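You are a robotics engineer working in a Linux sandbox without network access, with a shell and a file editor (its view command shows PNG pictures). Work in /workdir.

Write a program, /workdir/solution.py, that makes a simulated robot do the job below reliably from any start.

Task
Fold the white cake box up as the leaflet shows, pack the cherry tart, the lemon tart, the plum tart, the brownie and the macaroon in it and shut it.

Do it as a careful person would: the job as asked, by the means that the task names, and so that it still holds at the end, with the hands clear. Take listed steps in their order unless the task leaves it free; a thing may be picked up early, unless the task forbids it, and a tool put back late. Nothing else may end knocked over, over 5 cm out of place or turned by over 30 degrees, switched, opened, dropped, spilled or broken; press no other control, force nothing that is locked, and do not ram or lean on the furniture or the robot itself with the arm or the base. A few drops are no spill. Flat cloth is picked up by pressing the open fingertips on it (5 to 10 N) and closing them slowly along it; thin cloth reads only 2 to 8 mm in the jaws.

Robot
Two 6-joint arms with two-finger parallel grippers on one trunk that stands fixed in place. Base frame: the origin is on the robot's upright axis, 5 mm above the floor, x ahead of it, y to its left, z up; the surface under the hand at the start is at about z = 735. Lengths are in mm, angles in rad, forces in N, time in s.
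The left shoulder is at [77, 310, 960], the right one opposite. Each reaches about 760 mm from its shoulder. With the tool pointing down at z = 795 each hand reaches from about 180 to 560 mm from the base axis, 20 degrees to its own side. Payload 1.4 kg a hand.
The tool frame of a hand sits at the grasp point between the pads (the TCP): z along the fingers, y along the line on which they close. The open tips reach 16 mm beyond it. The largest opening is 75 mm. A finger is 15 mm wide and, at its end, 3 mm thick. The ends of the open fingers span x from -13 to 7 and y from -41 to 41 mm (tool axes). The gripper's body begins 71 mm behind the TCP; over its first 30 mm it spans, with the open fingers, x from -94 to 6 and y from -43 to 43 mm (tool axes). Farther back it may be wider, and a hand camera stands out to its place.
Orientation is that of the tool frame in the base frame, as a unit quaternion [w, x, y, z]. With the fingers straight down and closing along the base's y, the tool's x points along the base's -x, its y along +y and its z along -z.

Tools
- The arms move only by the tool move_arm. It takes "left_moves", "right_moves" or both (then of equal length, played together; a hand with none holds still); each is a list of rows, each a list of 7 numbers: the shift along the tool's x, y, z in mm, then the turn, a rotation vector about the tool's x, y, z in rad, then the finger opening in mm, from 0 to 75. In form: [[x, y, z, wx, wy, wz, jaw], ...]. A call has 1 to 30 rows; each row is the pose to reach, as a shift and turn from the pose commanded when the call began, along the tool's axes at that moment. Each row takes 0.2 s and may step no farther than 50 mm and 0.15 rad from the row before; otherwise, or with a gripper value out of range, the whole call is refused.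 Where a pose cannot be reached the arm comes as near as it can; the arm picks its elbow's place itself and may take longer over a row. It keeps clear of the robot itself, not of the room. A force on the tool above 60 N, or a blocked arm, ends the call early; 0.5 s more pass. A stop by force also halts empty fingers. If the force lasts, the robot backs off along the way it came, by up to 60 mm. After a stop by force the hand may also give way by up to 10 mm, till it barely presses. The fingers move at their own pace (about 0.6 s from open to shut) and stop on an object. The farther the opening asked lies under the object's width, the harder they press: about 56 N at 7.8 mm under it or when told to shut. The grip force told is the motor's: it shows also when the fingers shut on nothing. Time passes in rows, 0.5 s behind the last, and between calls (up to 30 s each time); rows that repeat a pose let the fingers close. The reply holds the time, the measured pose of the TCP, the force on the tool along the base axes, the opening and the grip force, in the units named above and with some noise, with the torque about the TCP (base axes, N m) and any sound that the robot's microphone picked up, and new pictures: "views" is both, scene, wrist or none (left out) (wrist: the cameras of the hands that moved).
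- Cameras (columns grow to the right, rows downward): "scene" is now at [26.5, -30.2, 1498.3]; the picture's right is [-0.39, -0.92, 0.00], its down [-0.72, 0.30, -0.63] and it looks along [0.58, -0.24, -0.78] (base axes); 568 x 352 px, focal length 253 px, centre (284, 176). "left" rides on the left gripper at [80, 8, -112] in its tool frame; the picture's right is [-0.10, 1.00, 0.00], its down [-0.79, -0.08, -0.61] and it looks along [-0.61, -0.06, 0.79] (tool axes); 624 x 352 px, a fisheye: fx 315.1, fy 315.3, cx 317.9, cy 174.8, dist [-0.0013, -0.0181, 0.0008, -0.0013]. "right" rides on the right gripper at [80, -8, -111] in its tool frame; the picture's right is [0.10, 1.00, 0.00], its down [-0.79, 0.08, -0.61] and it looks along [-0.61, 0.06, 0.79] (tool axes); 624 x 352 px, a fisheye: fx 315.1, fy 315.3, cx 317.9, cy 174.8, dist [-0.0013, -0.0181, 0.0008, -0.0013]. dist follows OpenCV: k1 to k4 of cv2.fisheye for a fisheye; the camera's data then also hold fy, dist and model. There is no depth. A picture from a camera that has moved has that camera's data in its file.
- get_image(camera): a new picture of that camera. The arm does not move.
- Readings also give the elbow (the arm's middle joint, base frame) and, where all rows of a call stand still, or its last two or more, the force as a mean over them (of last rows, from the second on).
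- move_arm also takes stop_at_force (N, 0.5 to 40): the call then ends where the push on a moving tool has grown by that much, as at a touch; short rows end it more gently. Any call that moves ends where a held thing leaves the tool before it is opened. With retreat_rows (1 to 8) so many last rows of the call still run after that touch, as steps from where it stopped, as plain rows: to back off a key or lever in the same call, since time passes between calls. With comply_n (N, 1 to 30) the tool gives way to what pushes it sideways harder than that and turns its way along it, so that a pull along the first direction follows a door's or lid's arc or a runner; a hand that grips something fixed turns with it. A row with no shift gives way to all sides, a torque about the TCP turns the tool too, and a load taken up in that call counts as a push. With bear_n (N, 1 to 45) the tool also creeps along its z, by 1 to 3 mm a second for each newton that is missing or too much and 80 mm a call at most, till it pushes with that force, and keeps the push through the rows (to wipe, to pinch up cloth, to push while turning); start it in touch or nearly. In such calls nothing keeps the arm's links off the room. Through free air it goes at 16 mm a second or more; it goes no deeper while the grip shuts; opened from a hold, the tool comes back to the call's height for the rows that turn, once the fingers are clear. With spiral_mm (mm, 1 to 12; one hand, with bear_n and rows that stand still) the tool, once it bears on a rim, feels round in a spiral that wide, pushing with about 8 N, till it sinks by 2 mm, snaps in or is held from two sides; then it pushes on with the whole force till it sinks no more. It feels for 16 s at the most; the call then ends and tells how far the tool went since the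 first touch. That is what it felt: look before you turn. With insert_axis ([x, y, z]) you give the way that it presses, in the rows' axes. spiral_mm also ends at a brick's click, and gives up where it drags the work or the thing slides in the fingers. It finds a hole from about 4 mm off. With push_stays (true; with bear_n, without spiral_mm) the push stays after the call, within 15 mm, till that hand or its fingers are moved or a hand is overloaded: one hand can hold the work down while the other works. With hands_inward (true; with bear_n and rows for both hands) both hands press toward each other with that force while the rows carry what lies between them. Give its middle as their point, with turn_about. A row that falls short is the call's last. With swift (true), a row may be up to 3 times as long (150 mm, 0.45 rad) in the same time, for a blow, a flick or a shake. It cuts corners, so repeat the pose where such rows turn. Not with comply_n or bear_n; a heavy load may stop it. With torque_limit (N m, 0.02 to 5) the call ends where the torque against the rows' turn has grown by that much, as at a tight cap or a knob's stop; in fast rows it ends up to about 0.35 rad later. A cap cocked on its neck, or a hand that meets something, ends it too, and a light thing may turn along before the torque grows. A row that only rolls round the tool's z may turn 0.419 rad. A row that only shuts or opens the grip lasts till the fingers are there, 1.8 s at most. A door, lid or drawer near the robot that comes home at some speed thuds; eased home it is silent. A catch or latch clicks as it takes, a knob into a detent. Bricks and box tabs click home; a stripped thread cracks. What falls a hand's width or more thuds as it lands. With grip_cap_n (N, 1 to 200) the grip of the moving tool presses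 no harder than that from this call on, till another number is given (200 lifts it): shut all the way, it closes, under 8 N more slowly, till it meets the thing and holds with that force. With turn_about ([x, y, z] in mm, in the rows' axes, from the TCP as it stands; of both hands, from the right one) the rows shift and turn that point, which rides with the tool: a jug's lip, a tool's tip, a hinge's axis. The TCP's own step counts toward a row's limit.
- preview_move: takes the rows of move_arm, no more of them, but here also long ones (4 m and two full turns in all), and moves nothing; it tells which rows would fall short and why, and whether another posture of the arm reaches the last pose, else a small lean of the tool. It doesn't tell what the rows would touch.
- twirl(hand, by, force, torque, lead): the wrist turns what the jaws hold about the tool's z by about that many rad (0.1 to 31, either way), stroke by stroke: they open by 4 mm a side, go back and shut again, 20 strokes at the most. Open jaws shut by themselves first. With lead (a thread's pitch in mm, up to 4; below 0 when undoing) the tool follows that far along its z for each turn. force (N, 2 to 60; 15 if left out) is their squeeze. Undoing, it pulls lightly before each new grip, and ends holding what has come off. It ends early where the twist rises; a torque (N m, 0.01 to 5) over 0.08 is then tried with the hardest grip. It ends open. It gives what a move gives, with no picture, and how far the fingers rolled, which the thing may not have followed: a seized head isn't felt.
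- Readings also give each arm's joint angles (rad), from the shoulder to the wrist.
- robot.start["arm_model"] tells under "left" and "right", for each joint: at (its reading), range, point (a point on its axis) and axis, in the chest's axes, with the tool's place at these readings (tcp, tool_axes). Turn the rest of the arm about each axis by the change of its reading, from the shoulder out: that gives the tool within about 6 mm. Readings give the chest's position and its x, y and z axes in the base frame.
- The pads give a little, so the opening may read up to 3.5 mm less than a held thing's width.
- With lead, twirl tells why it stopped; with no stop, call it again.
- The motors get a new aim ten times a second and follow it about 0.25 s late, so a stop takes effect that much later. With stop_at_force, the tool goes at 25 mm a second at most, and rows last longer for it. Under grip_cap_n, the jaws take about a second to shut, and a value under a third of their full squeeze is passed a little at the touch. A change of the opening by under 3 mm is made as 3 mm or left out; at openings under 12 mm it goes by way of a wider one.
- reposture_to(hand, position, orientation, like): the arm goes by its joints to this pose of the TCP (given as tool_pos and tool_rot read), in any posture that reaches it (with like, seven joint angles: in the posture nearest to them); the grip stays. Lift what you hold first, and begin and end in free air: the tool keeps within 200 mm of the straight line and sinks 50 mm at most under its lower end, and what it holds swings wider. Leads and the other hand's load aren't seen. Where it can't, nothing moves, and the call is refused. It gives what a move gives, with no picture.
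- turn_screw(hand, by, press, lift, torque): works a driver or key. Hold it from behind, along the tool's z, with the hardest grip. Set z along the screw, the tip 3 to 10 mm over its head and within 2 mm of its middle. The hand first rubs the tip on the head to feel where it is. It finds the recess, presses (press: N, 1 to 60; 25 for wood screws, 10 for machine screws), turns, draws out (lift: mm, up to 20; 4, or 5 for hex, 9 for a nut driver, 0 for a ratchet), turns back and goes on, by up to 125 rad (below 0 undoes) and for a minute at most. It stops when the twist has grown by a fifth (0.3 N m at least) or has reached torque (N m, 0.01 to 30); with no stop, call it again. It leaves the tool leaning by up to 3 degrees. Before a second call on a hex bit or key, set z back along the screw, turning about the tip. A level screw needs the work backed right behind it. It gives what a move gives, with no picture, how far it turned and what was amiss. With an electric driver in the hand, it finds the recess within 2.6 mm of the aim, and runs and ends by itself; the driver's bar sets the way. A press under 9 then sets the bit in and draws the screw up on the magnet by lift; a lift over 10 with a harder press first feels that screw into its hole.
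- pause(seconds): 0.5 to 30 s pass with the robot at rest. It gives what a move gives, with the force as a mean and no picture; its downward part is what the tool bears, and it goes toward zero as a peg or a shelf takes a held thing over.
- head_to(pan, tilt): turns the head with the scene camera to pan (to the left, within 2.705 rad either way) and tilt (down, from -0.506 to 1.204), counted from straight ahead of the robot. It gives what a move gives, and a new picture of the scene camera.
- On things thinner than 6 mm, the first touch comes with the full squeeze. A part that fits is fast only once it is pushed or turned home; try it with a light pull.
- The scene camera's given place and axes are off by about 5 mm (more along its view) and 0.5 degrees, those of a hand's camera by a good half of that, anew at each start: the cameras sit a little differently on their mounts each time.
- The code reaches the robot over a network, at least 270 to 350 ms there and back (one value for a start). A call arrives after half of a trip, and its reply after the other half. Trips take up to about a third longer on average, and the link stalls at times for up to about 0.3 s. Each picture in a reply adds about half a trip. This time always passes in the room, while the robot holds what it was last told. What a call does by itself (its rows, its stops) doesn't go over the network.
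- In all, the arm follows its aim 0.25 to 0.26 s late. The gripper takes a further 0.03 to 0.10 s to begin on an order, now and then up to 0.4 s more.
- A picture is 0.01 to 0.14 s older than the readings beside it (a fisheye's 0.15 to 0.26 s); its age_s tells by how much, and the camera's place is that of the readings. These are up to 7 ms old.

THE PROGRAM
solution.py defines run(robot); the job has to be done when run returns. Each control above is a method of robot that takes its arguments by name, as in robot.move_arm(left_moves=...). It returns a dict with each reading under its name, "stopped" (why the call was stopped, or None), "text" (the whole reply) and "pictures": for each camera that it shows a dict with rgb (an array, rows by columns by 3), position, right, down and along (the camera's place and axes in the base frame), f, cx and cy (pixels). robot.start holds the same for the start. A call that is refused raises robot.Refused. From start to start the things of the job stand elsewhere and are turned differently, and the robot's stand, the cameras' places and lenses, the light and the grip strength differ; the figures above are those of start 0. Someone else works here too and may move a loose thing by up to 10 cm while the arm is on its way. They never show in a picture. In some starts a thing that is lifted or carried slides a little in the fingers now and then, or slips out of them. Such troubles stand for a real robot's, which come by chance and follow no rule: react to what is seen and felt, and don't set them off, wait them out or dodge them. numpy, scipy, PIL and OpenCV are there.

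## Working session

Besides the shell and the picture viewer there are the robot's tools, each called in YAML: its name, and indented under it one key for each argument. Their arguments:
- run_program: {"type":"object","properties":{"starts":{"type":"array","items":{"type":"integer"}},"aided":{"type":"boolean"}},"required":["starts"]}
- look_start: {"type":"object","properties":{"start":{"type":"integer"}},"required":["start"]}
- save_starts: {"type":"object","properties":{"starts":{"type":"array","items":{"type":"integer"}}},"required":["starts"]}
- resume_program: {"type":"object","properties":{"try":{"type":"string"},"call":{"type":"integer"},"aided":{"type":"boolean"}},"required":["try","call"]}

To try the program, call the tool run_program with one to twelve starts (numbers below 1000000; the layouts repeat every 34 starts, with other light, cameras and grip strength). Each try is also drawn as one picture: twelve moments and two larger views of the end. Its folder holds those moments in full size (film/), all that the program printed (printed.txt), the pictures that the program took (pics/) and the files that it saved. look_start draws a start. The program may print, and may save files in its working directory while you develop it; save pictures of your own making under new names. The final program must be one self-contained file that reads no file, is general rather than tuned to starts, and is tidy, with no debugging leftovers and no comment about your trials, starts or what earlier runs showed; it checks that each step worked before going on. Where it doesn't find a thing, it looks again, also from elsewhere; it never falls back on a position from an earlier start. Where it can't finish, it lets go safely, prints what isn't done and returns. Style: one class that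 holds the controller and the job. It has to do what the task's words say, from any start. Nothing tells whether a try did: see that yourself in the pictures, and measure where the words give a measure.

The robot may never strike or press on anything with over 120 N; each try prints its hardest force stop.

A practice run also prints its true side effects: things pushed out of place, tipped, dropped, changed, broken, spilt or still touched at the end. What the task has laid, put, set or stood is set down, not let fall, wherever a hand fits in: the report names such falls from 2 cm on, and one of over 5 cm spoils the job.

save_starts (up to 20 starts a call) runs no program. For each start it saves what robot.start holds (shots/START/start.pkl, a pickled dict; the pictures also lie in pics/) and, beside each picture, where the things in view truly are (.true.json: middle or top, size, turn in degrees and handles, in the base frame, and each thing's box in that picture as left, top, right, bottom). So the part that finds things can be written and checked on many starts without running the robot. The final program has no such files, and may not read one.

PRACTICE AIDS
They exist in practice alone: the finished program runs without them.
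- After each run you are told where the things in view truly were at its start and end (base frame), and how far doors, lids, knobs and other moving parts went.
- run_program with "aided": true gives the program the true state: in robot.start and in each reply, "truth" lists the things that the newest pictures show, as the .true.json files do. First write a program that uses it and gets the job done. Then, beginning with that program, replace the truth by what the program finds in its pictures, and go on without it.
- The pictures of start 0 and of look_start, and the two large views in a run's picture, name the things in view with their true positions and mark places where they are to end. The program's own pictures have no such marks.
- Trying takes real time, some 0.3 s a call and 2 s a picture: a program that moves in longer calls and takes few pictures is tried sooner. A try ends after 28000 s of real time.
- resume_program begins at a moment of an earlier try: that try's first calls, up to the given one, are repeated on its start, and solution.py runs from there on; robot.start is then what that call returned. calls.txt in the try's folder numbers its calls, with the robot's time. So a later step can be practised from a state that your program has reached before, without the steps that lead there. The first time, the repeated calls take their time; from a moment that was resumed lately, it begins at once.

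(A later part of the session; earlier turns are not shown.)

```bash
cd /workdir; sed -n '/^def jaws/,$p' runs/136_start20/solution.py | head -32; grep -h "@" runs/136_start2[08]/notes.txt | cut -c1-260 | head -24
```

```text
def jaws(s,h,jaw,rows=1,cap=200,**k):
    s.goal[h]=s.goal[h]._replace(jaw=float(jaw)); t=s.reading['t']
    r=s.call('move_arm',grip_cap_n=cap,**{h+'_moves':[[0.]*6+[float(jaw)]]*rows},**k)
    return f"{r[h+'_gripper_width']-jaw:+.1f}:{r[h+'_grasp_force']}"+'*'*bool(r['stopped'])
def exp(s):
    s.survey(); s.draw_board()
    s.berth=lambda hand: np.r_[400,60*(1 if hand=='left' else -1),s.x[2]+50]
    out=[]
    def set_jaws(h,jaw,rows):
        if out: return
        out.append(str(s.truth[kind]['centre']))
        for jaw in PASTRIES[kind].width-np.arange(-1,9,1.):
            jaws(s,h,jaw+4.5); out.append(f'{jaw:.0f}'+jaws(s,h,jaw,2))
            if s.reading[h+'_grasp_force']>3: break
    s.set_jaws=set_jaws; s.holds=lambda *a: True
    for kind in PASTRIES:
        try:
            out.clear(); h,start,end=s.take(kind)
            r=s.move(**{h:s.carrying(start,start,s.goal[h].jaw)[:1]},speed=110,hold=10,views='wrist'); t=s.truth[kind]
            s.say('@',kind[:4],h[0],start.pitch,*out,'->',r[h+'_gripper_width'],r[h+'_grasp_force'],t['centre'],t['tilt'])
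            s.set_down(h,kind,start)
        except Trouble as t: s.failed('x',t)
 22 @ cher l 25 [408.0, 350.0, 768.0] 47-0.1:0.1 46+0.2:0.0 45+0.2:1.5 44-0.8:5.0* -> 43.2 4.7 [407.0, 351.0, 822.0] 0
 37 @ lemo l 25 [430.0, 273.0, 768.0] 47+0.2:0.0 46+0.2:0.0 45+0.2:0.3 44-1.1:4.0* -> 42.9 4.5 [431.0, 273.0, 818.0] 0
 54 @ plum l 25 [453.0, 196.0, 768.0] 47-0.1:0.0 46-0.1:0.3 45+0.2:0.5 44-2.1:7.4* -> 44.9 0.0 [452.0, 196.0, 768.0] 0
 72 @ brow l 25 [346.0, 294.0, 770.0] 41+0.2:0.1 40+0.3:0.7 39+0.3:1.2 38-0.7:2.8* 37-1.0:4.6* -> 36.0 4.6 [348.0, 295.0, 831.0] 0
 88 @ maca l 25 [372.0, 208.0, 770.0] 43-0.1:0.0 42-0.1:0.0 41+0.2:0.9 40-0.4:9.0* -> 39.6 9.0 [375.0, 209.0, 828.0] 0
 34 @ cher l 25 [314.0, 300.0, 771.0] 47+0.1:0.1 46+0.2:0.5 45-2.2:1.0 44+0.0:0.7* 43+0.1:0.8* 42-1.7:0.6 41-0.7:1.1* 40-2.2:1.7* 39-1.8:0.9* 38-2.0:2.0* -> 37.5 0.0 [314.0, 303.0, 771.0] 0
 63 @ lemo l 25 [390.0, 276.0, 771.0] 47-0.5:0.0 46-0.4:0.3 45-0.4:0.8 44-0.3:0.4* 43-0.2:0.2* 42-0.1:0.6* 41-1.9:0.7* 40-1.6:0.6* 39+0.1:0.0* 38-2.4:5.9* -> 38.1 0.9 [389.0, 279.0, 813.0] 1
 92 @ plum l 25 [466.0, 251.0, 771.0] 47+0.1:0.0 46+0.2:0.1 45+0.3:0.0 44+1.0:0.2 43-1.1:0.4* 42+0.2:1.1* 41-0.1:0.1* 40-1.6:1.1* 39-1.5:0.6* 38-2.0:0.7* -> 38.4 0.1 [461.0, 253.0, 771.0] 0
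115 @ brow l 25 [326.0, 218.0, 772.0] 41+0.5:0.0 40+0.3:0.1 39-1.8:2.0 38-1.1:2.5 37+0.2:2.2 36-0.7:3.9* -> 35.3 4.3 [324.0, 220.0, 825.0] 1
132 @ maca l 25 [411.0, 191.0, 772.0] 43+0.4:0.0 42+0.5:0.1 41+0.5:0.3 40-1.2:3.8 -> 38.8 3.7 [410.0, 192.0, 817.0] 0
```

```bash
cd /workdir/dev; python3 - <<'E'
import sys; sys.path.insert(0,'/workdir/dev')
from ov import *
for run,k in (('148_start106','cherry tart'),('148_start111','brownie')):
    L=load(run); last=None
    for nm,r,e in L:
        t=[t for t in r.get('truth',[]) if t['name']==k]
        if t and (last is None or (t[0]['size'],t[0]['foot_top_z'])!=last): last=(t[0]['size'],t[0]['foot_top_z']); print(e and e['n'],{a:b for a,b in t[0].items() if a in('size','foot_top_z','tilt')} if e else list(t[0]))
    n=[e['n'] for nm,r,e in L if e and e.get('args',{}).get('grip_cap_n')==2.5 and r['stopped']]
    print(n)
print(L[n[-1]][1]['text'][:900])
E
rm -f /tmp/*.png; grep -h "grip \|in \[" ../runs/148_start106/notes.txt | tail -10 | cut -c1-60 | tr '\n' '|'
```

```text
None ['name', 'centre', 'size', 'yaw', 'tilt', 'foot_top_z']
255 {'size': [46.0, 46.0, 22.0], 'tilt': 1, 'foot_top_z': [801.0, 823.0]}
256 {'size': [46.0, 46.0, 22.0], 'tilt': 0, 'foot_top_z': [743.0, 765.0]}
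[245, 247, 249, 251, 272, 274, 296, 299, 320]
None ['name', 'centre', 'size', 'yaw', 'tilt', 'foot_top_z']
330 {'size': [40.0, 40.0, 24.0], 'tilt': 0, 'foot_top_z': [814.0, 839.0]}
331 {'size': [40.0, 40.0, 24.0], 'tilt': 0, 'foot_top_z': [754.0, 778.0]}
332 {'size': [40.0, 40.0, 24.0], 'tilt': 0, 'foot_top_z': [752.0, 776.0]}
[247, 250, 277, 279, 282, 284, 320, 323, 326]
t: 1188.5
left_tool_pos: [581.1, 194.6, 776.6]
left_tool_rot: [0.205, 0.003, 0.979, -0.007]
left_ft_force: [-1.1, 0.5, -0.8]
left_mean force: [-0.02, -0.02, -0.02]
left_moment: [-0.01, -0.01, -0.03]
left_gripper_width: 23.5
left_grasp_force: 4.6
left_joint angles: [0.204, 0.991, 0.0, 1.185, 0.56, 1.637, 0.185]
left_elbow: [295.8, 250.9, 1105.0]
right_tool_pos: [229.7, -467.7, 1010.5]
right_tool_rot: [-0.039, 0.025, 0.999, 0.026]
right_ft_force: [0.0, -0.4, -0.6]
right_mean force: [0.25, -0.04, 0.07]
right_moment: [0.01, 0.02, 0.0]
right_gripper_width: 74.8
right_grasp_force: 0.1
right_joint angles: [-0.668, 0.091, 0.0, 1.627, 1.517, 1.576, -0.618]
right_elbow: [95.0, -326.7, 1222.9]
left joints allow a turn about the tool's z of: [2.269, -1.92]
chest position: [0.2, -0.1, 960.0]
chest axes: [[1.0, 0.0, 0.0], [0.0, 1.0, 0.0], [0.0, 0.0, 1.0]]
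head pan, tilt: [-0.148, 0.998]
stopped in row
254   grip 17 24.6 29.3 2.3|257    cherry tart in [495. -85.] err [  9.  -7. -11.   0.] |278   grip 13 27.7 31.4 5.3|281    lemon tart in [ 398. -104.] err [-1. -3. -3.  0.] til|302   grip 13 30.8 35.3 1.5|305    plum tart in [479. -12.] err [ 4. -3. -7.  0.] tilt 0|323   grip 10 27.9 33.1 6.3|326    brownie in [377. -27.] err [ 5. -6. -9.  0.] tilt 0|343   grip 9 41.7 40.6 2.6|346    macaroon in [434. -56.] err [ 2. -1. -0.  0.] tilt 0|
```

```bash
cd /workdir; python3 - <<'E'
p='dev/p6_pack.py'; s=open(p).read()
old=s[s.index("            for jaw in np.arange(PASTRIES[kind].width + 6.5"):s.index("        if not self.holds(hand):\n            raise Trouble(f'the jaws did not")]
s=s.replace(old,"            self.set_jaws(hand, 0, 9)\n").replace("def set_jaws(self, hand, jaw, rows=1)","def set_jaws(self, hand, jaw, rows)")
s=s.replace('''        Jaws that shut in one go overshoot, so they close by the smallest steps that they make. On a brittle
        pastry the steps are smaller still, each going by way of a wider opening.
''','''        Jaws that shut in one go overshoot, so they close on a brittle pastry step by step. As they make
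        no small moves, each step goes by way of a wider opening.
''')
open(p,'w').write(s)
E
dev/mk.sh; cd dev; python3 t_near.py '148*' | cut -c1-260; for s in 101 102; do sed -n '/PACK THE CHERRY/,$p' ../runs/148_start$s/notes.txt | grep -v FAIL | sed 's/  */ /g' | cut -c1-110 | head -14; done
```

```text
148_start100 c:0.74 l:0.83 p:1.00 b:0.79 m:0.81 | c207tl:1.11/33
148_start101 c:0.23 l:0.00 p:0.00 b:0.00 m:0.00 | c237tl:0.29/16 c246tl:0.23/17 c255tl:0.29/14 c263tl:0.32/2 c265tl:0.24/7
148_start102 c:0.26 l:0.00 p:0.00 b:0.00 m:0.00 | c235tl:0.40/2 c260tl:0.28/4 c268tl:0.26/5 c276tl:0.27/5
148_start103 c:1.09 l:0.94 p:1.01 b:0.47 m:0.86 | 
148_start104 c:1.01 l:0.93 p:0.97 b:0.63 m:0.84 | 
148_start105 c:0.00 l:0.00 p:0.00 b:0.00 m:0.00 | 
148_start106 c:0.88 l:1.03 p:1.06 b:0.76 m:0.80 | 
148_start107 c:0.00 l:0.00 p:0.00 b:0.00 m:0.00 | 
148_start108 c:0.00 l:0.00 p:0.00 b:0.00 m:0.00 | 
148_start109 c:0.26 l:0.23 p:0.56 b:0.72 m:0.61 | c231tl:0.26/2 l286dr:0.23/2 p313dr:0.93/24
148_start110 c:1.06 l:0.93 p:0.98 b:0.70 m:0.74 | 
148_start111 c:1.00 l:0.01 p:1.03 b:0.62 m:0.85 | l263tl:0.01/20
233 PACK THE CHERRY TART (left (700 104 755 -60 59 11 10) (474 -120 737 -90 48 11 10)) room 13 cpu 1
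235 see 0.93 ERR box[ 7.2 5.4 -4.3] 0.9 t0
241 see 0.91 ERR box[ 7.3 5.3 -4.3] 0.9 t0
242 see 0.81 ERR box[ 7.6 5.3 -4.3] 0.9 t0
242 PACK THE CHERRY TART (left (702 111 746 -60 59 11 10) (475 -122 737 -90 48 11 10)) room 8 cpu 1
244 see 0.90 ERR box[ 7.4 5.2 -4.3] 0.9 t0
250 see 0.90 ERR box[ 7.4 5.2 -4.3] 0.9 t0
251 see 0.93 ERR box[ 7. 5.6 -4.3] 0.9 t0
251 PACK THE CHERRY TART (left (702 111 746 -60 59 11 10) (474 -122 737 -90 48 11 10)) room 8 cpu 1
253 see 0.94 ERR box[ 7.2 6.1 -4.3] 0.9 t0
259 see 0.94 ERR box[ 7.3 6. -4.3] 0.9 t0
260 see 0.86 ERR box[ 7.6 5.5 -4.3] 0.8 t0
260 PACK THE CHERRY TART (left (702 111 746 -60 59 11 10) (475 -122 737 -90 48 11 10)) room 8 cpu 1
262 see 0.93 ERR box[ 7.3 5.6 -4.3] 0.9 t0
230 PACK THE CHERRY TART (left (710 170 750 -15 44 0 10) (506 -140 735 -45 44 0 10)) room 15 cpu 1
232 see 0.61 moved [ 1.7 -3.4 -0.1] ERR box[ 6.1 10. -2.2] 2.0 t0 ERR flap 55/49
232 cherry tart at [714. 175.] err [-6. 19. -3. 0.] tilt 0
232 lemon tart at [706. 96.] err [-2. 19. -3. 0.] tilt 0
232 macaroon at [631. 62.] err [ 3. 20. -3. 0.] tilt 0
234 cherry tart at [720. 174.] err [ 1. 18. -6. 0.] tilt 0
235 cherry tart at [723. 179.] err [ 4. 23. -7. 0.] tilt 0
243 !! stopped in row 1 (left hand): the held thing left the tool; the commanded p set_jaws
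246 grip 10 37.0 40.6 1.9
247 !! stopped in row 11 (left hand): the held thing left the tool; the commanded pack
255 see 0.61 ERR box[ 6.2 9.8 -2.2] 2.1 t0 ERR flap 54/49
256 see 0.68 ERR box[ 6.2 10.7 -2.1] 1.9 t0
256 PACK THE CHERRY TART (left (723 179 740 0 52 0 10) (508 -143 735 -45 48 0 10)) room 6 cpu 1
258 see 0.62 ERR box[ 6.1 9.9 -2.1] 1.9 t0
```

```bash
cd /workdir/dev; rm -f /tmp/*.png; python3 t_like.py 148_101:237 148_101:265 148_102:235 148_102:260 148_109:286 | cut -c1-150; sed -n 218,225p p0_head.py; grep -n "def turned_body" -A5 p0_head.py; grep -n "def draw_board" -A28 p5_plan.py; grep -n "PACK THE CH" ../runs/148_start10[29]/notes.txt | cut -d: -f3 | cut -c1-120
```

```text
148_101:237 cherry tart left 0.29 white [139.78 136.   140.16] col [ 0.48  0.14 -0.51  0.04] [0.15 0.17 0.18 0.62]
148_101:265 cherry tart left 0.29 white [139.78 136.   140.16] col [ 0.49  0.09 -0.53  0.11] [0.12 0.16 0.17 0.58]
148_102:235 cherry tart left 0.44 white [123.84 123.36 121.48] col [ 0.59  0.27 -0.81  0.54] [0.19 0.15 0.22 0.79]
148_102:260 cherry tart left 0.28 white [123.84 123.36 121.48] col [ 0.23 -0.05 -0.59 -0.07] [0.04 0.22 0.21 0.42]
148_109:286 lemon tart right 0.23 white [195.5  193.47 162.09] col [ 0.06  0.16 -0.05 -0.21] [0.05 0.13 0.24 0.44]
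# For each pastry its width, the height at which to grip it, whether it is brittle, its body and the part of it
# that shows its own colour.
Pastry = namedtuple('Pastry', 'width waist brittle body face')
TART = Pastry(46, 10, False, turned_body((19, 0), (23, 20)), turned_body((17, 20)))
PASTRIES = {'cherry tart': TART, 'lemon tart': TART, 'plum tart': TART,
            'brownie': Pastry(40, 11, False, *[turned_body((28, 0), (28, 24), sides=4)] * 2),
            'macaroon': Pastry(42, 6, True, *[turned_body((20, 0), (21, 6), (18, 16), (10, 23), (1, 25))] * 2)}

213:def turned_body(*rings, sides=16):
214-    """Points round a body, from its rings (radius, height)."""
215-    return np.array([[*polar(radius, (k + .5) * 360 / sides), z] for radius, z in rings for k in range(sides)])
216-
217-
218-# For each pastry its width, the height at which to grip it, whether it is brittle, its body and the part of it
113:    def draw_board(self):
114-        """Draws the board a little nearer if a pastry on it lies at the very end of both arms' reach."""
115-        far = any(min(np.linalg.norm((place[:3] - SHOULDER[hand])[:2]) for hand in HANDS) > FAR for place in self.loose.values())
116-        if far and sample(depth(self.board), cells(self.box_points() - NUDGE)[None]).max() < -8:
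117-            spots = np.insert(GRID[depth(self.board) > 18][::2], 2, self.x[2] + BOARD, 1)
118-            spots = spots[np.argsort(np.abs(spots[:, 1] - spots[:, 1].mean()) + spots[:, 0] / 2)[:60]]
119-            pastries = [self.pastry_points(*item) for item in self.loose.items()]
120-            self.draw(lambda: spots, NUDGE, np.vstack([self.scenery['standing'], *pastries]))
121-            self.park(*HANDS)
122-            self.take_stock(self.views(self.call('get_image', camera='scene')['pictures'])[0])
123-
124-    def drag(self, step):
125-        """Draws the box under a fingertip to a place near by where the step has room, if there is one."""
126-        shifts = np.array([shift for shift in product(range(-180, 121, 15), range(-240, 241, 15), [0]) if any(shift)])
127-        shifts = shifts[np.argsort(np.linalg.norm(shifts, axis=1) + np.linalg.norm(self.x[PLACE] + shifts - WORKPLACE, axis=1) / 2)]
128-        places = self.x[PLACE] + shifts
129-        free, floor, _ = self.footing(np.vstack([places + 10 * unit(shifts), self.x[PLACE]]))
130-        best, shift = 0, None
131-        for i in np.flatnonzero((free > min(free[-1] - 1, 12))[:-1] & (floor[:-1] > 15)):
132-            merit = self.prospects(places[i], [step])
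133-            if merit > best + .03:
134-                best, shift = merit, shifts[i] + 10 * unit(shifts[i])
135-            if best > 1.3:
136-                break
137-        if shift is not None:
138-            reply = self.draw(lambda: apply(self.box(), [[0, 60, CARD]]), shift, self.obstacles())
139-            self.x[PLACE] += shift
140-            self.loosen(20, 8)
141-            self.see(reply)
230 PACK THE CHERRY TART (left (710 170 750 -15 44 0 10) (506 -140 735 -45 44 0 10)) room 15 cpu 1
256 PACK THE CHERRY TART (left (723 179 740 0 52 0 10) (508 -143 735 -45 48 0 10)) room 6 cpu 1
264 PACK THE CHERRY TART (left (698 16 744 -30 59 11 10) (507 -142 735 -90 48 11 10)) room 8 cpu 1
272 PACK THE CHERRY TART (left (698 15 744 -30 59 11 10) (507 -142 735 -90 48 11 10)) room 8 cpu 1
226 PACK THE CHERRY TART (left (705 114 748 -15 44 0 10) (495 -138 735 -30 44 0 10)) room 7 cpu 1
239 PACK THE CHERRY TART (left (710 119 740 -30 52 0 10) (502 -146 735 -15 48 0 10)) room 12 cpu 21
```

View /tmp/a.png

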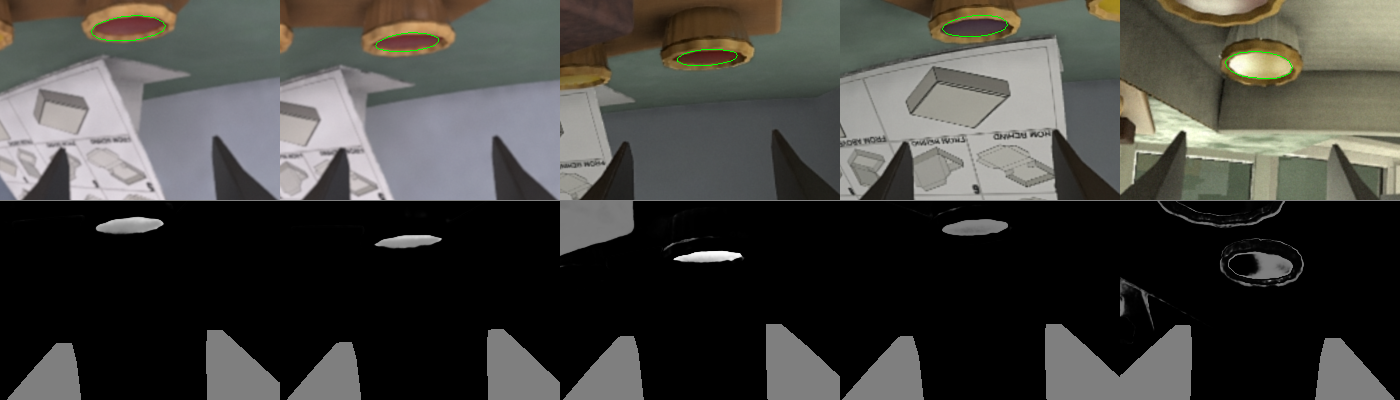

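```bash
cd /workdir/dev; rm -f /tmp/*.png; python3 - <<'E'
import sys; sys.path.insert(0,'/workdir/dev')
from ov import *
import cv2
L=load('148_start102'); ims=[]
for nm,r,e in L:
    if e and nm=='get_image' and e['tag'].endswith('pack') and e['n']<262:
        s,r,e=at(L,e['n']); v=s.views(r['pictures'])[0]; lk=s.looks(v,'cherry tart')
        T={t['name']:t for t in r['truth']}
        for k in('cherry tart','plum tart'):
            if k in T:
                pl=np.array([[dx,dy,0,0] for dx in range(-28,29,4) for dy in range(-28,29,4)])+[*T[k]['centre'][:2],s.x[2]+12,0]
                print(e['n'],k,T[k]['centre'],[round(s.spot(v,kk,pl)[0],2) for kk in('cherry tart','plum tart')])
        uv=S.project(v[1],S.apply(S.inverse(s.camera(*v[:2])),np.array([[650,50,750.]])))[0].astype(int)
        g=np.repeat(((lk[...,3].clip(-1,1)+1)*127).astype(np.uint8)[...,None],3,2)
        ims+=[a[uv[1]-35:uv[1]+35,uv[0]-40:uv[0]+40] for a in(v[1]['rgb'],g)]
cv2.imwrite('/tmp/a.png',cv2.resize(np.hstack(ims)[...,::-1],None,fx=4,fy=4,interpolation=cv2.INTER_CUBIC))
E
```

```text
232 cherry tart [719.0, 156.0, 758.0] [np.float64(0.58), np.float64(0.04)]
232 plum tart [697.0, -2.0, 758.0] [np.float64(0.29), np.float64(0.4)]
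258 cherry tart [591.0, 1.0, 758.0] [np.float64(0.09), np.float64(0.09)]
258 plum tart [697.0, -2.0, 758.0] [np.float64(0.29), np.float64(0.4)]
```

View /tmp/a.png

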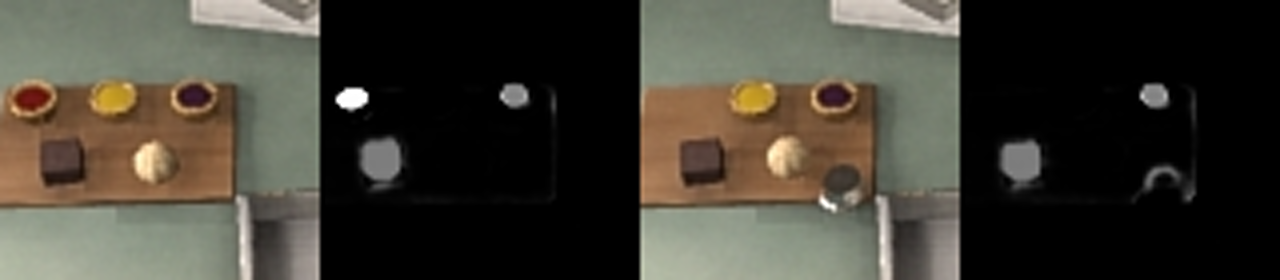

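```bash
cd /workdir/dev; wc -l p*.py; cat p0_head.py
```

```text
   316 p0_head.py
   324 p1_arm.py
   286 p2_see.py
   100 p3_survey.py
   477 p4_fold.py
   186 p5_plan.py
   261 p6_pack.py
   135 p7_shut.py
    75 p8_job.py
    20 pd.py
    43 pd2.py
    17 pd3.py
    16 pr.py
    12 pt.py
  2268 total
"""Folds the cake box as its leaflet shows, packs the five pastries in it and shuts it.

Lengths are in mm and poses are 4x4 matrices. The box frame has its origin on the table under the
middle of the box's floor, u towards the box's right side, v towards its back and z up.
"""
import re
from collections import namedtuple
from contextlib import suppress
from functools import partial
from itertools import product

import cv2
import numpy as np
from scipy.spatial import ConvexHull
from scipy.spatial.distance import cdist
from scipy.spatial.transform import Rotation

HANDS = ('left', 'right')
OTHER = {'left': 'right', 'right': 'left'}
UP = np.array([0., 0., 1.])


def rotation(vector):
    return cv2.Rodrigues(np.asarray(vector, float))[0]


def rotvec(matrix):
    return Rotation.from_matrix(matrix).as_rotvec()


def unit(v):
    v = np.asarray(v, float)
    return v / (np.linalg.norm(v, axis=-1, keepdims=True) + 1e-12)


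def about(axis, degrees):
    return rotation(unit(axis) * np.radians(degrees))


def pose(R=np.eye(3), p=(0, 0, 0)):
    M = np.eye(4)
    M[:3, :3], M[:3, 3] = R, p
    return M


def inverse(M):
    return pose(M[:3, :3].T, -M[:3, :3].T @ M[:3, 3])


def apply(M, points):
    return np.asarray(points, float) @ M[:3, :3].T + M[:3, 3]


def nudged(M, twist):
    """The pose shifted by twist[:3] and turned on the spot by twist[3:]."""
    return pose(rotation(twist[3:]) @ M[:3, :3], M[:3, 3] + twist[:3])


def gap(A, B):
    """The twist that nudges pose A into pose B."""
    return np.r_[B[:3, 3] - A[:3, 3], rotvec(B[:3, :3] @ A[:3, :3].T)]


def inside(polygon, points):
    a = np.asarray(polygon, float)
    b = np.roll(a, -1, 0)
    x, y = points[:, 0, None], points[:, 1, None]
    cross = (b[:, 0] - a[:, 0]) * (y - a[:, 1]) / (b[:, 1] - a[:, 1] + 1e-12) + a[:, 0]
    return (((a[:, 1] > y) != (b[:, 1] > y)) & (x < cross)).sum(1) % 2 == 1


def project(picture, points):
    """Pixels of points that are given in the camera's own frame."""
    x, y, z = points[..., 0], points[..., 1], points[..., 2]
    if picture.get('model') == 'fisheye':
        r = np.hypot(x, y) + 1e-9
        angle = np.arctan2(r, z)
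        scale = angle * np.polyval([*picture['dist'][::-1], 1], np.minimum(angle, 1.4) ** 2) / r
    else:
        scale = 1 / np.maximum(z, 1.)
    return np.stack([picture['cx'] + picture['f'] * scale * x,
                     picture['cy'] + picture.get('fy', picture['f']) * scale * y], -1)


def rays(picture, pixels):
    """Unit rays through pixels, in the camera's own frame."""
    pixels = np.asarray(pixels, float)
    x = (pixels[..., 0] - picture['cx']) / picture['f']
    y = (pixels[..., 1] - picture['cy']) / picture.get('fy', picture['f'])
    if picture.get('model') != 'fisheye':
        return unit(np.stack([x, y, np.ones_like(x)], -1))
    angle = r = np.hypot(x, y) + 1e-9
    for _ in range(6):
        angle = r / np.polyval([*picture['dist'][::-1], 1], angle ** 2)
    return np.stack([np.sin(angle) * x / r, np.sin(angle) * y / r, np.cos(angle)], -1)


def sample(image, pixels):
    pixels = np.asarray(pixels, np.float32)
    return cv2.remap(image, pixels[..., 0], pixels[..., 1], cv2.INTER_LINEAR, borderMode=cv2.BORDER_REPLICATE)


def corners(low, high):
    return np.array([[x, y, z] for x in (low[0], high[0]) for y in (low[1], high[1]) for z in (low[2], high[2])], float)


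def filled(vertices):
    """Points along the edges of a convex body."""
    pairs = np.unique(np.sort(ConvexHull(vertices).simplices[:, [[0, 1], [1, 2], [2, 0]]].reshape(-1, 2)), axis=0)
    return np.unique(np.vstack([np.linspace(a, b, int(np.linalg.norm(b - a) / 18) + 2) for a, b in vertices[pairs]]), axis=0)


def finer(path, parts):
    """The path with each leg cut into parts."""
    path = np.array(path, float)
    return np.vstack([path[:1], *np.linspace(path[:-1], path[1:], parts + 1, axis=1)[:, 1:]])


def polar(radius, degrees):
    return radius * np.array([np.cos(np.radians(degrees)), np.sin(np.radians(degrees))])


def wrapped(radians):
    return (radians + np.pi) % (2 * np.pi) - np.pi


# A grid of places (x, y) on and around the table, CELL apart.
CELL = 4.
GRID = np.stack(np.meshgrid(np.arange(0, 1100, CELL), np.arange(-900, 760, CELL), indexing='ij'), -1)


def cells(points):
    """Column and row of places in the grid."""
    return (np.asarray(points)[..., 1::-1] - GRID[0, 0, ::-1]) / CELL


def disc(radius):
    return cv2.getStructuringElement(cv2.MORPH_ELLIPSE, (2 * radius + 1,) * 2)


def grown(mask, radius):
    return cv2.dilate(mask.astype(np.uint8), disc(radius)) > 0


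def opened(mask, radius):
    return grown(~grown(~mask, radius), radius)


def depth(mask):
    """For each cell of the grid how far it lies inside the mask."""
    inner, outer = (cv2.distanceTransform(part.astype(np.uint8), cv2.DIST_L2, 5) for part in (mask, ~mask))
    return CELL * (inner - outer)


def largest_patch(mask):
    count, labels = cv2.connectedComponents(mask.astype(np.uint8))
    return mask & (labels == np.bincount(labels.ravel(), mask.ravel(), count).argmax())


def convex(mask):
    if not mask.any():
        return mask
    return cv2.fillConvexPoly(mask.astype(np.uint8), cv2.convexHull(np.argwhere(mask)[:, ::-1].astype(np.int32)), 1) > 0


def beyond_edge(score):
    """The cells beyond the straight line that cuts the most negative score off the near side of the grid."""
    def cut(degrees):
        steps = ((GRID @ polar(1, degrees) + 900) / CELL).astype(int)
        total = np.cumsum(np.bincount(steps.ravel(), score.ravel()))
        return total.min(), steps > total.argmin()

    return min(map(cut, range(-50, 51)), key=lambda option: option[0])[1]


def blank_panels():
    """name: (parent, point on the crease, direction away from the crease, outline), on the flat blank."""
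    def both(half):
        return half + [(-u, v) for u, v in half[::-1]]

    panels = {
        'floor': (None, None, None, both([(96.5, -86.5), (96.5, 86.5)])),
        'front': ('floor', (0, -86.5), (0, -1), both([(97.7, -127.7), (97.7, -86.5)])),
        'top': ('front', (0, -127.7), (0, -1), both([(93.7, -134.5), (93.7, -127.7)])),
        'inner': ('top', (0, -134.5), (0, -1), both([(37.5, -173.4), (37.5, -176.1), (72, -176.1), (72, -173.4),
                                                     (91.7, -173.4), (93, -134.5)])),
        'back': ('floor', (0, 86.5), (0, 1), both([(96.5, 86.5), (96.5, 127.5)])),
        'lid': ('back', (0, 127.5), (0, 1), both([(92.3, 127.5), (92.3, 290.5)])),
        'flap': ('lid', (0, 290.5), (0, 1), both([(86.2, 290.5), (75.2, 323.5)]))}
    for name, s in (('R', 1), ('L', -1)):
        def mirrored(points):
            return [(s * u, v) for u, v in points][::s]

        panels['side' + name] = ('floor', (s * 96.5, 0), (s, 0), mirrored(
            [(96.5, -83.2), (137.5, -83.2), (137.5, 83.2), (96.5, 83.2)]))
        panels['fear' + name] = ('side' + name, (s * 117, -83.2), (0, -1), mirrored(
            [(99.8, -135.3), (124.3, -135.3), (135.4, -117.5), (135.4, -83.2), (99.8, -83.2)]))
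        panels['bear' + name] = ('side' + name, (s * 117, 83.2), (0, 1), mirrored(
            [(99.5, 83.2), (135.4, 83.2), (135.4, 112.7), (124.3, 130.8), (99.5, 130.8)]))
        panels['wing' + name] = ('lid', (s * 92.3, 209), (s, 0), mirrored(
            [(92.3, 132), (102, 135.8), (111, 145.2), (118.3, 155.8), (124.8, 170), (124.8, 271), (92.3, 284)]))
    return panels


CARD = 3.
PANELS = blank_panels()
NAMES = list(PANELS)
LENGTH = {name: ((np.array(outline) - point) @ away).max() for name, (_, point, away, outline) in PANELS.items() if point}
LENGTH['inner'] = 39.
SLOTS = [[(s * 36.5, -77.6), (s * 72.8, -77.6), (s * 72.8, -81.4), (s * 36.5, -81.4)][::s] for s in (1, -1)]


def turned_body(*rings, sides=16):
    """Points round a body, from its rings (radius, height)."""
    return np.array([[*polar(radius, (k + .5) * 360 / sides), z] for radius, z in rings for k in range(sides)])


# For each pastry its width, the height at which to grip it, whether it is brittle, its body and the part of it
# that shows its own colour.
Pastry = namedtuple('Pastry', 'width waist brittle body face')
TART = Pastry(46, 10, False, turned_body((19, 0), (23, 20)), turned_body((17, 20)))
PASTRIES = {'cherry tart': TART, 'lemon tart': TART, 'plum tart': TART,
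            'brownie': Pastry(40, 11, False, *[turned_body((28, 0), (28, 24), sides=4)] * 2),
            'macaroon': Pastry(42, 6, True, *[turned_body((20, 0), (21, 6), (18, 16), (10, 23), (1, 25))] * 2)}

# The thickness of their board, the height at which they are carried, places (u, v) for them in the box, and the room there.
BOARD, CARRY = 12., 62.
BERTHS = [(-48, 41), (-48, -30), (48, 41), (48, -30), (0, 6), (0, 46), (0, -35), (-52, 6), (52, 6)]
UNDER_LID = [(-87, -73), (87, -73), (87, 88), (-87, 88)]

# A pastry farther than FAR from both shoulders is hard to reach; the board is then drawn nearer by NUDGE.
FAR, NUDGE = 670., np.array([-36., 0, 0])

# Colours against the white card's, as logarithms of red to green, green to blue and brightness: means and spreads.
COLOURS = {'cherry tart': ((1.1, 0, -1.2), (.3, .27, .35)),
           'lemon tart': ((.19, 1.2, -.5), (.06, .27, .35)),
           'plum tart': ((.48, -.4, -1.1), (.15, .25, .35)),
           'brownie': ((.25, .1, -1.15), (.05, .06, .35)),
           'macaroon': ((.13, .24, -.1), (.045, .05, .3)),
           'crust': ((.23, .48, -.4), (.05, .1, .35)),
           'board': ((.29, .33, -.75), (.055, .09, .35)),
           'table': ((-.25, .1, -.7), (.12, .08, .45)),
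           'grey': ((0, 0, -.5), (.04, .05, .7))}
IN_GLARE = {'cherry tart': ('plum tart', 'brownie'), 'plum tart': ('brownie',), 'lemon tart': ('macaroon',)}

# The right arm at zero angles, from the chest; the left one is its mirror image.
AXIS_POINTS = np.array([[60, -300, 0], [80, -300, 0], [80, -300, 264], [20, -300, 509], [20, -300, 583],
                        [20, -300, 583]], float)
AXES = np.array([[0, 0, 1], [0, 1, 0], [0, 1, 0], [0, 1, 0], [1, 0, 0], [0, 1, 0]], float)
TOOL = pose(about([1, 0, 0], -90), [64, -133.7, 583])
MIRROR = {'right': np.eye(4), 'left': np.diag([1., -1, 1, 1])}
SHOULDER = {hand: apply(MIRROR[hand], AXIS_POINTS[0]) for hand in HANDS}
SPAN = np.array([[-2.58, -1.53, .3, -1.535, .04, -2.055], [3.01, 2.05, 3.05, 1.535, 3.1, 2.055]])
STIFFNESS = np.array([68, 68, 68, 8.5, 8.5, 8.5]) * 1000
MOST_GIVE = .35
JOINT_LAG = np.array([.005, .011, .010, .008, .008, .008])

# In the tool frame: one finger with the jaws shut, the rest of the hand, and the end of the fingers.
FINGER = np.array([[6.5, 0, 16], [6.5, 2.5, 16], [-5.5, 0, 16], [-5.5, 2.5, 16], [7, 0, -66], [7, 25, -66],
                   [7, 25, -50], [7, 8, -12], [-56, 0, -36], [-56, 20, -40], [-94, 0, -55], [-94, 25, -55]], float)
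BODY = [corners((-94, -45, -100), (7, 45, -62)), corners((-78, -34, -190), (-10, 34, -100)),
        corners((-10, -22, -126), (95, 22, -98))]
FILLED = [filled(part) for part in [FINGER] + BODY]
TIP = np.array([.5, 0, 16])

# A waypoint: true pose, jaw opening, the push to exert there (force and moment) and speed in mm a second.
Way = namedtuple('Way', 'pose jaw push speed', defaults=(None, np.zeros(6), None))

# How a hand stands to a crease: which way round, where along it, and how far it leans to its camera's side.
Stance = namedtuple('Stance', 'hand flip along pitch')

# How a hand presses on the card: where in the box frame, with what heading, and how far it leans to its camera's side.
Hold = namedtuple('Hold', 'hand u v heading pitch')

# How a hand holds a pastry: the place of its foot, the way the fingers point, how far they lean and fall short of its middle,
# and the height at which they grip it.
Grasp = namedtuple('Grasp', 'x y z heading pitch short waist')

# A stroke presses this hard (N) and rolls the hand from HEEL to TILT. A crease keeps the share SET of what it was bent
# beyond FLEX. A flap counts as flat below FLAT, and its edge slides on a finger beyond STEEP (degrees).
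PRESS, HEEL, TILT, SET, FLEX, FLAT, STEEP = 24., -5.5, 32., .62, 14., 8., 96.

# One try after another to prise a flat flap up: the pinch, a gentle pinch, the most press and an inward shove (N).
PRISES = [(22, 9, 30, 0), (26.5, 11, 30, 0), (26.5, 13, 39, 3.5), (19, 15, 39, 0), (23, 17, 39, 3.5)]

# For each kind of flap the angle to bend it to, the angle at which it should rest afterwards, and the least that will do.
FOLDS = {'side': (163, 84, 75), 'top': (135, 52, 52), 'front': (84, 26, 26), 'wing': (165, 87, 83), 'flap': (112, 48, 48)}

# Angles and spreads of the creases that the locked front wall holds.
LOCKED = {'front': (89, 1), 'top': (88, 1), 'inner': (91, 1), 'sideR': (88.5, 1), 'sideL': (88.5, 1), 'fearR': (90, 1), 'fearL': (90, 1)}

# Angles from which to start looking for a panel that hangs on another one of unknown angle.
GUESSES = {'inner': (0, 30, 57, 99), 'lid': (0, 15, 30, 45, 60, 95)}

# Room to spare for a hand: no more than AMPLE is looked for, and with less than ENOUGH the box is moved.
AMPLE, ENOUGH = 20., 4.

# Where the hands wait, and the place of the box (x, y, yaw) at which both arms reach best round it.
PARKED = {hand: Way(pose(np.diag([-1., 1, -1]), [250, y, 1000]), 75.) for hand, y in zip(HANDS, (480, -480))}
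WORKPLACE = np.array([415, -75, np.radians(185)])

# A step of the job and the creases that it bends: plan() gives its room and how the hands stand, do() takes the latter.
Step = namedtuple('Step', 'what creases plan do')
TRIES = 4

# Layout of the filter's state: the box's pose, each arm's joint offsets and remaining pose error,
# the scene camera's pose error and the angles of the creases (degrees).
BOX, PLACE = slice(0, 6), [0, 1, 5]
OFFSETS = {'left': slice(6, 12), 'right': slice(18, 24)}
SLACK = {'left': slice(12, 18), 'right': slice(24, 30), 'scene': slice(30, 36)}
CREASE = {name: 35 + i for i, name in enumerate(NAMES) if i}
SLACK_SD = np.array([1.5, 1.5, 1.5, .006, .006, .006])


class Trouble(Exception):
    """A step that could not be done."""
```

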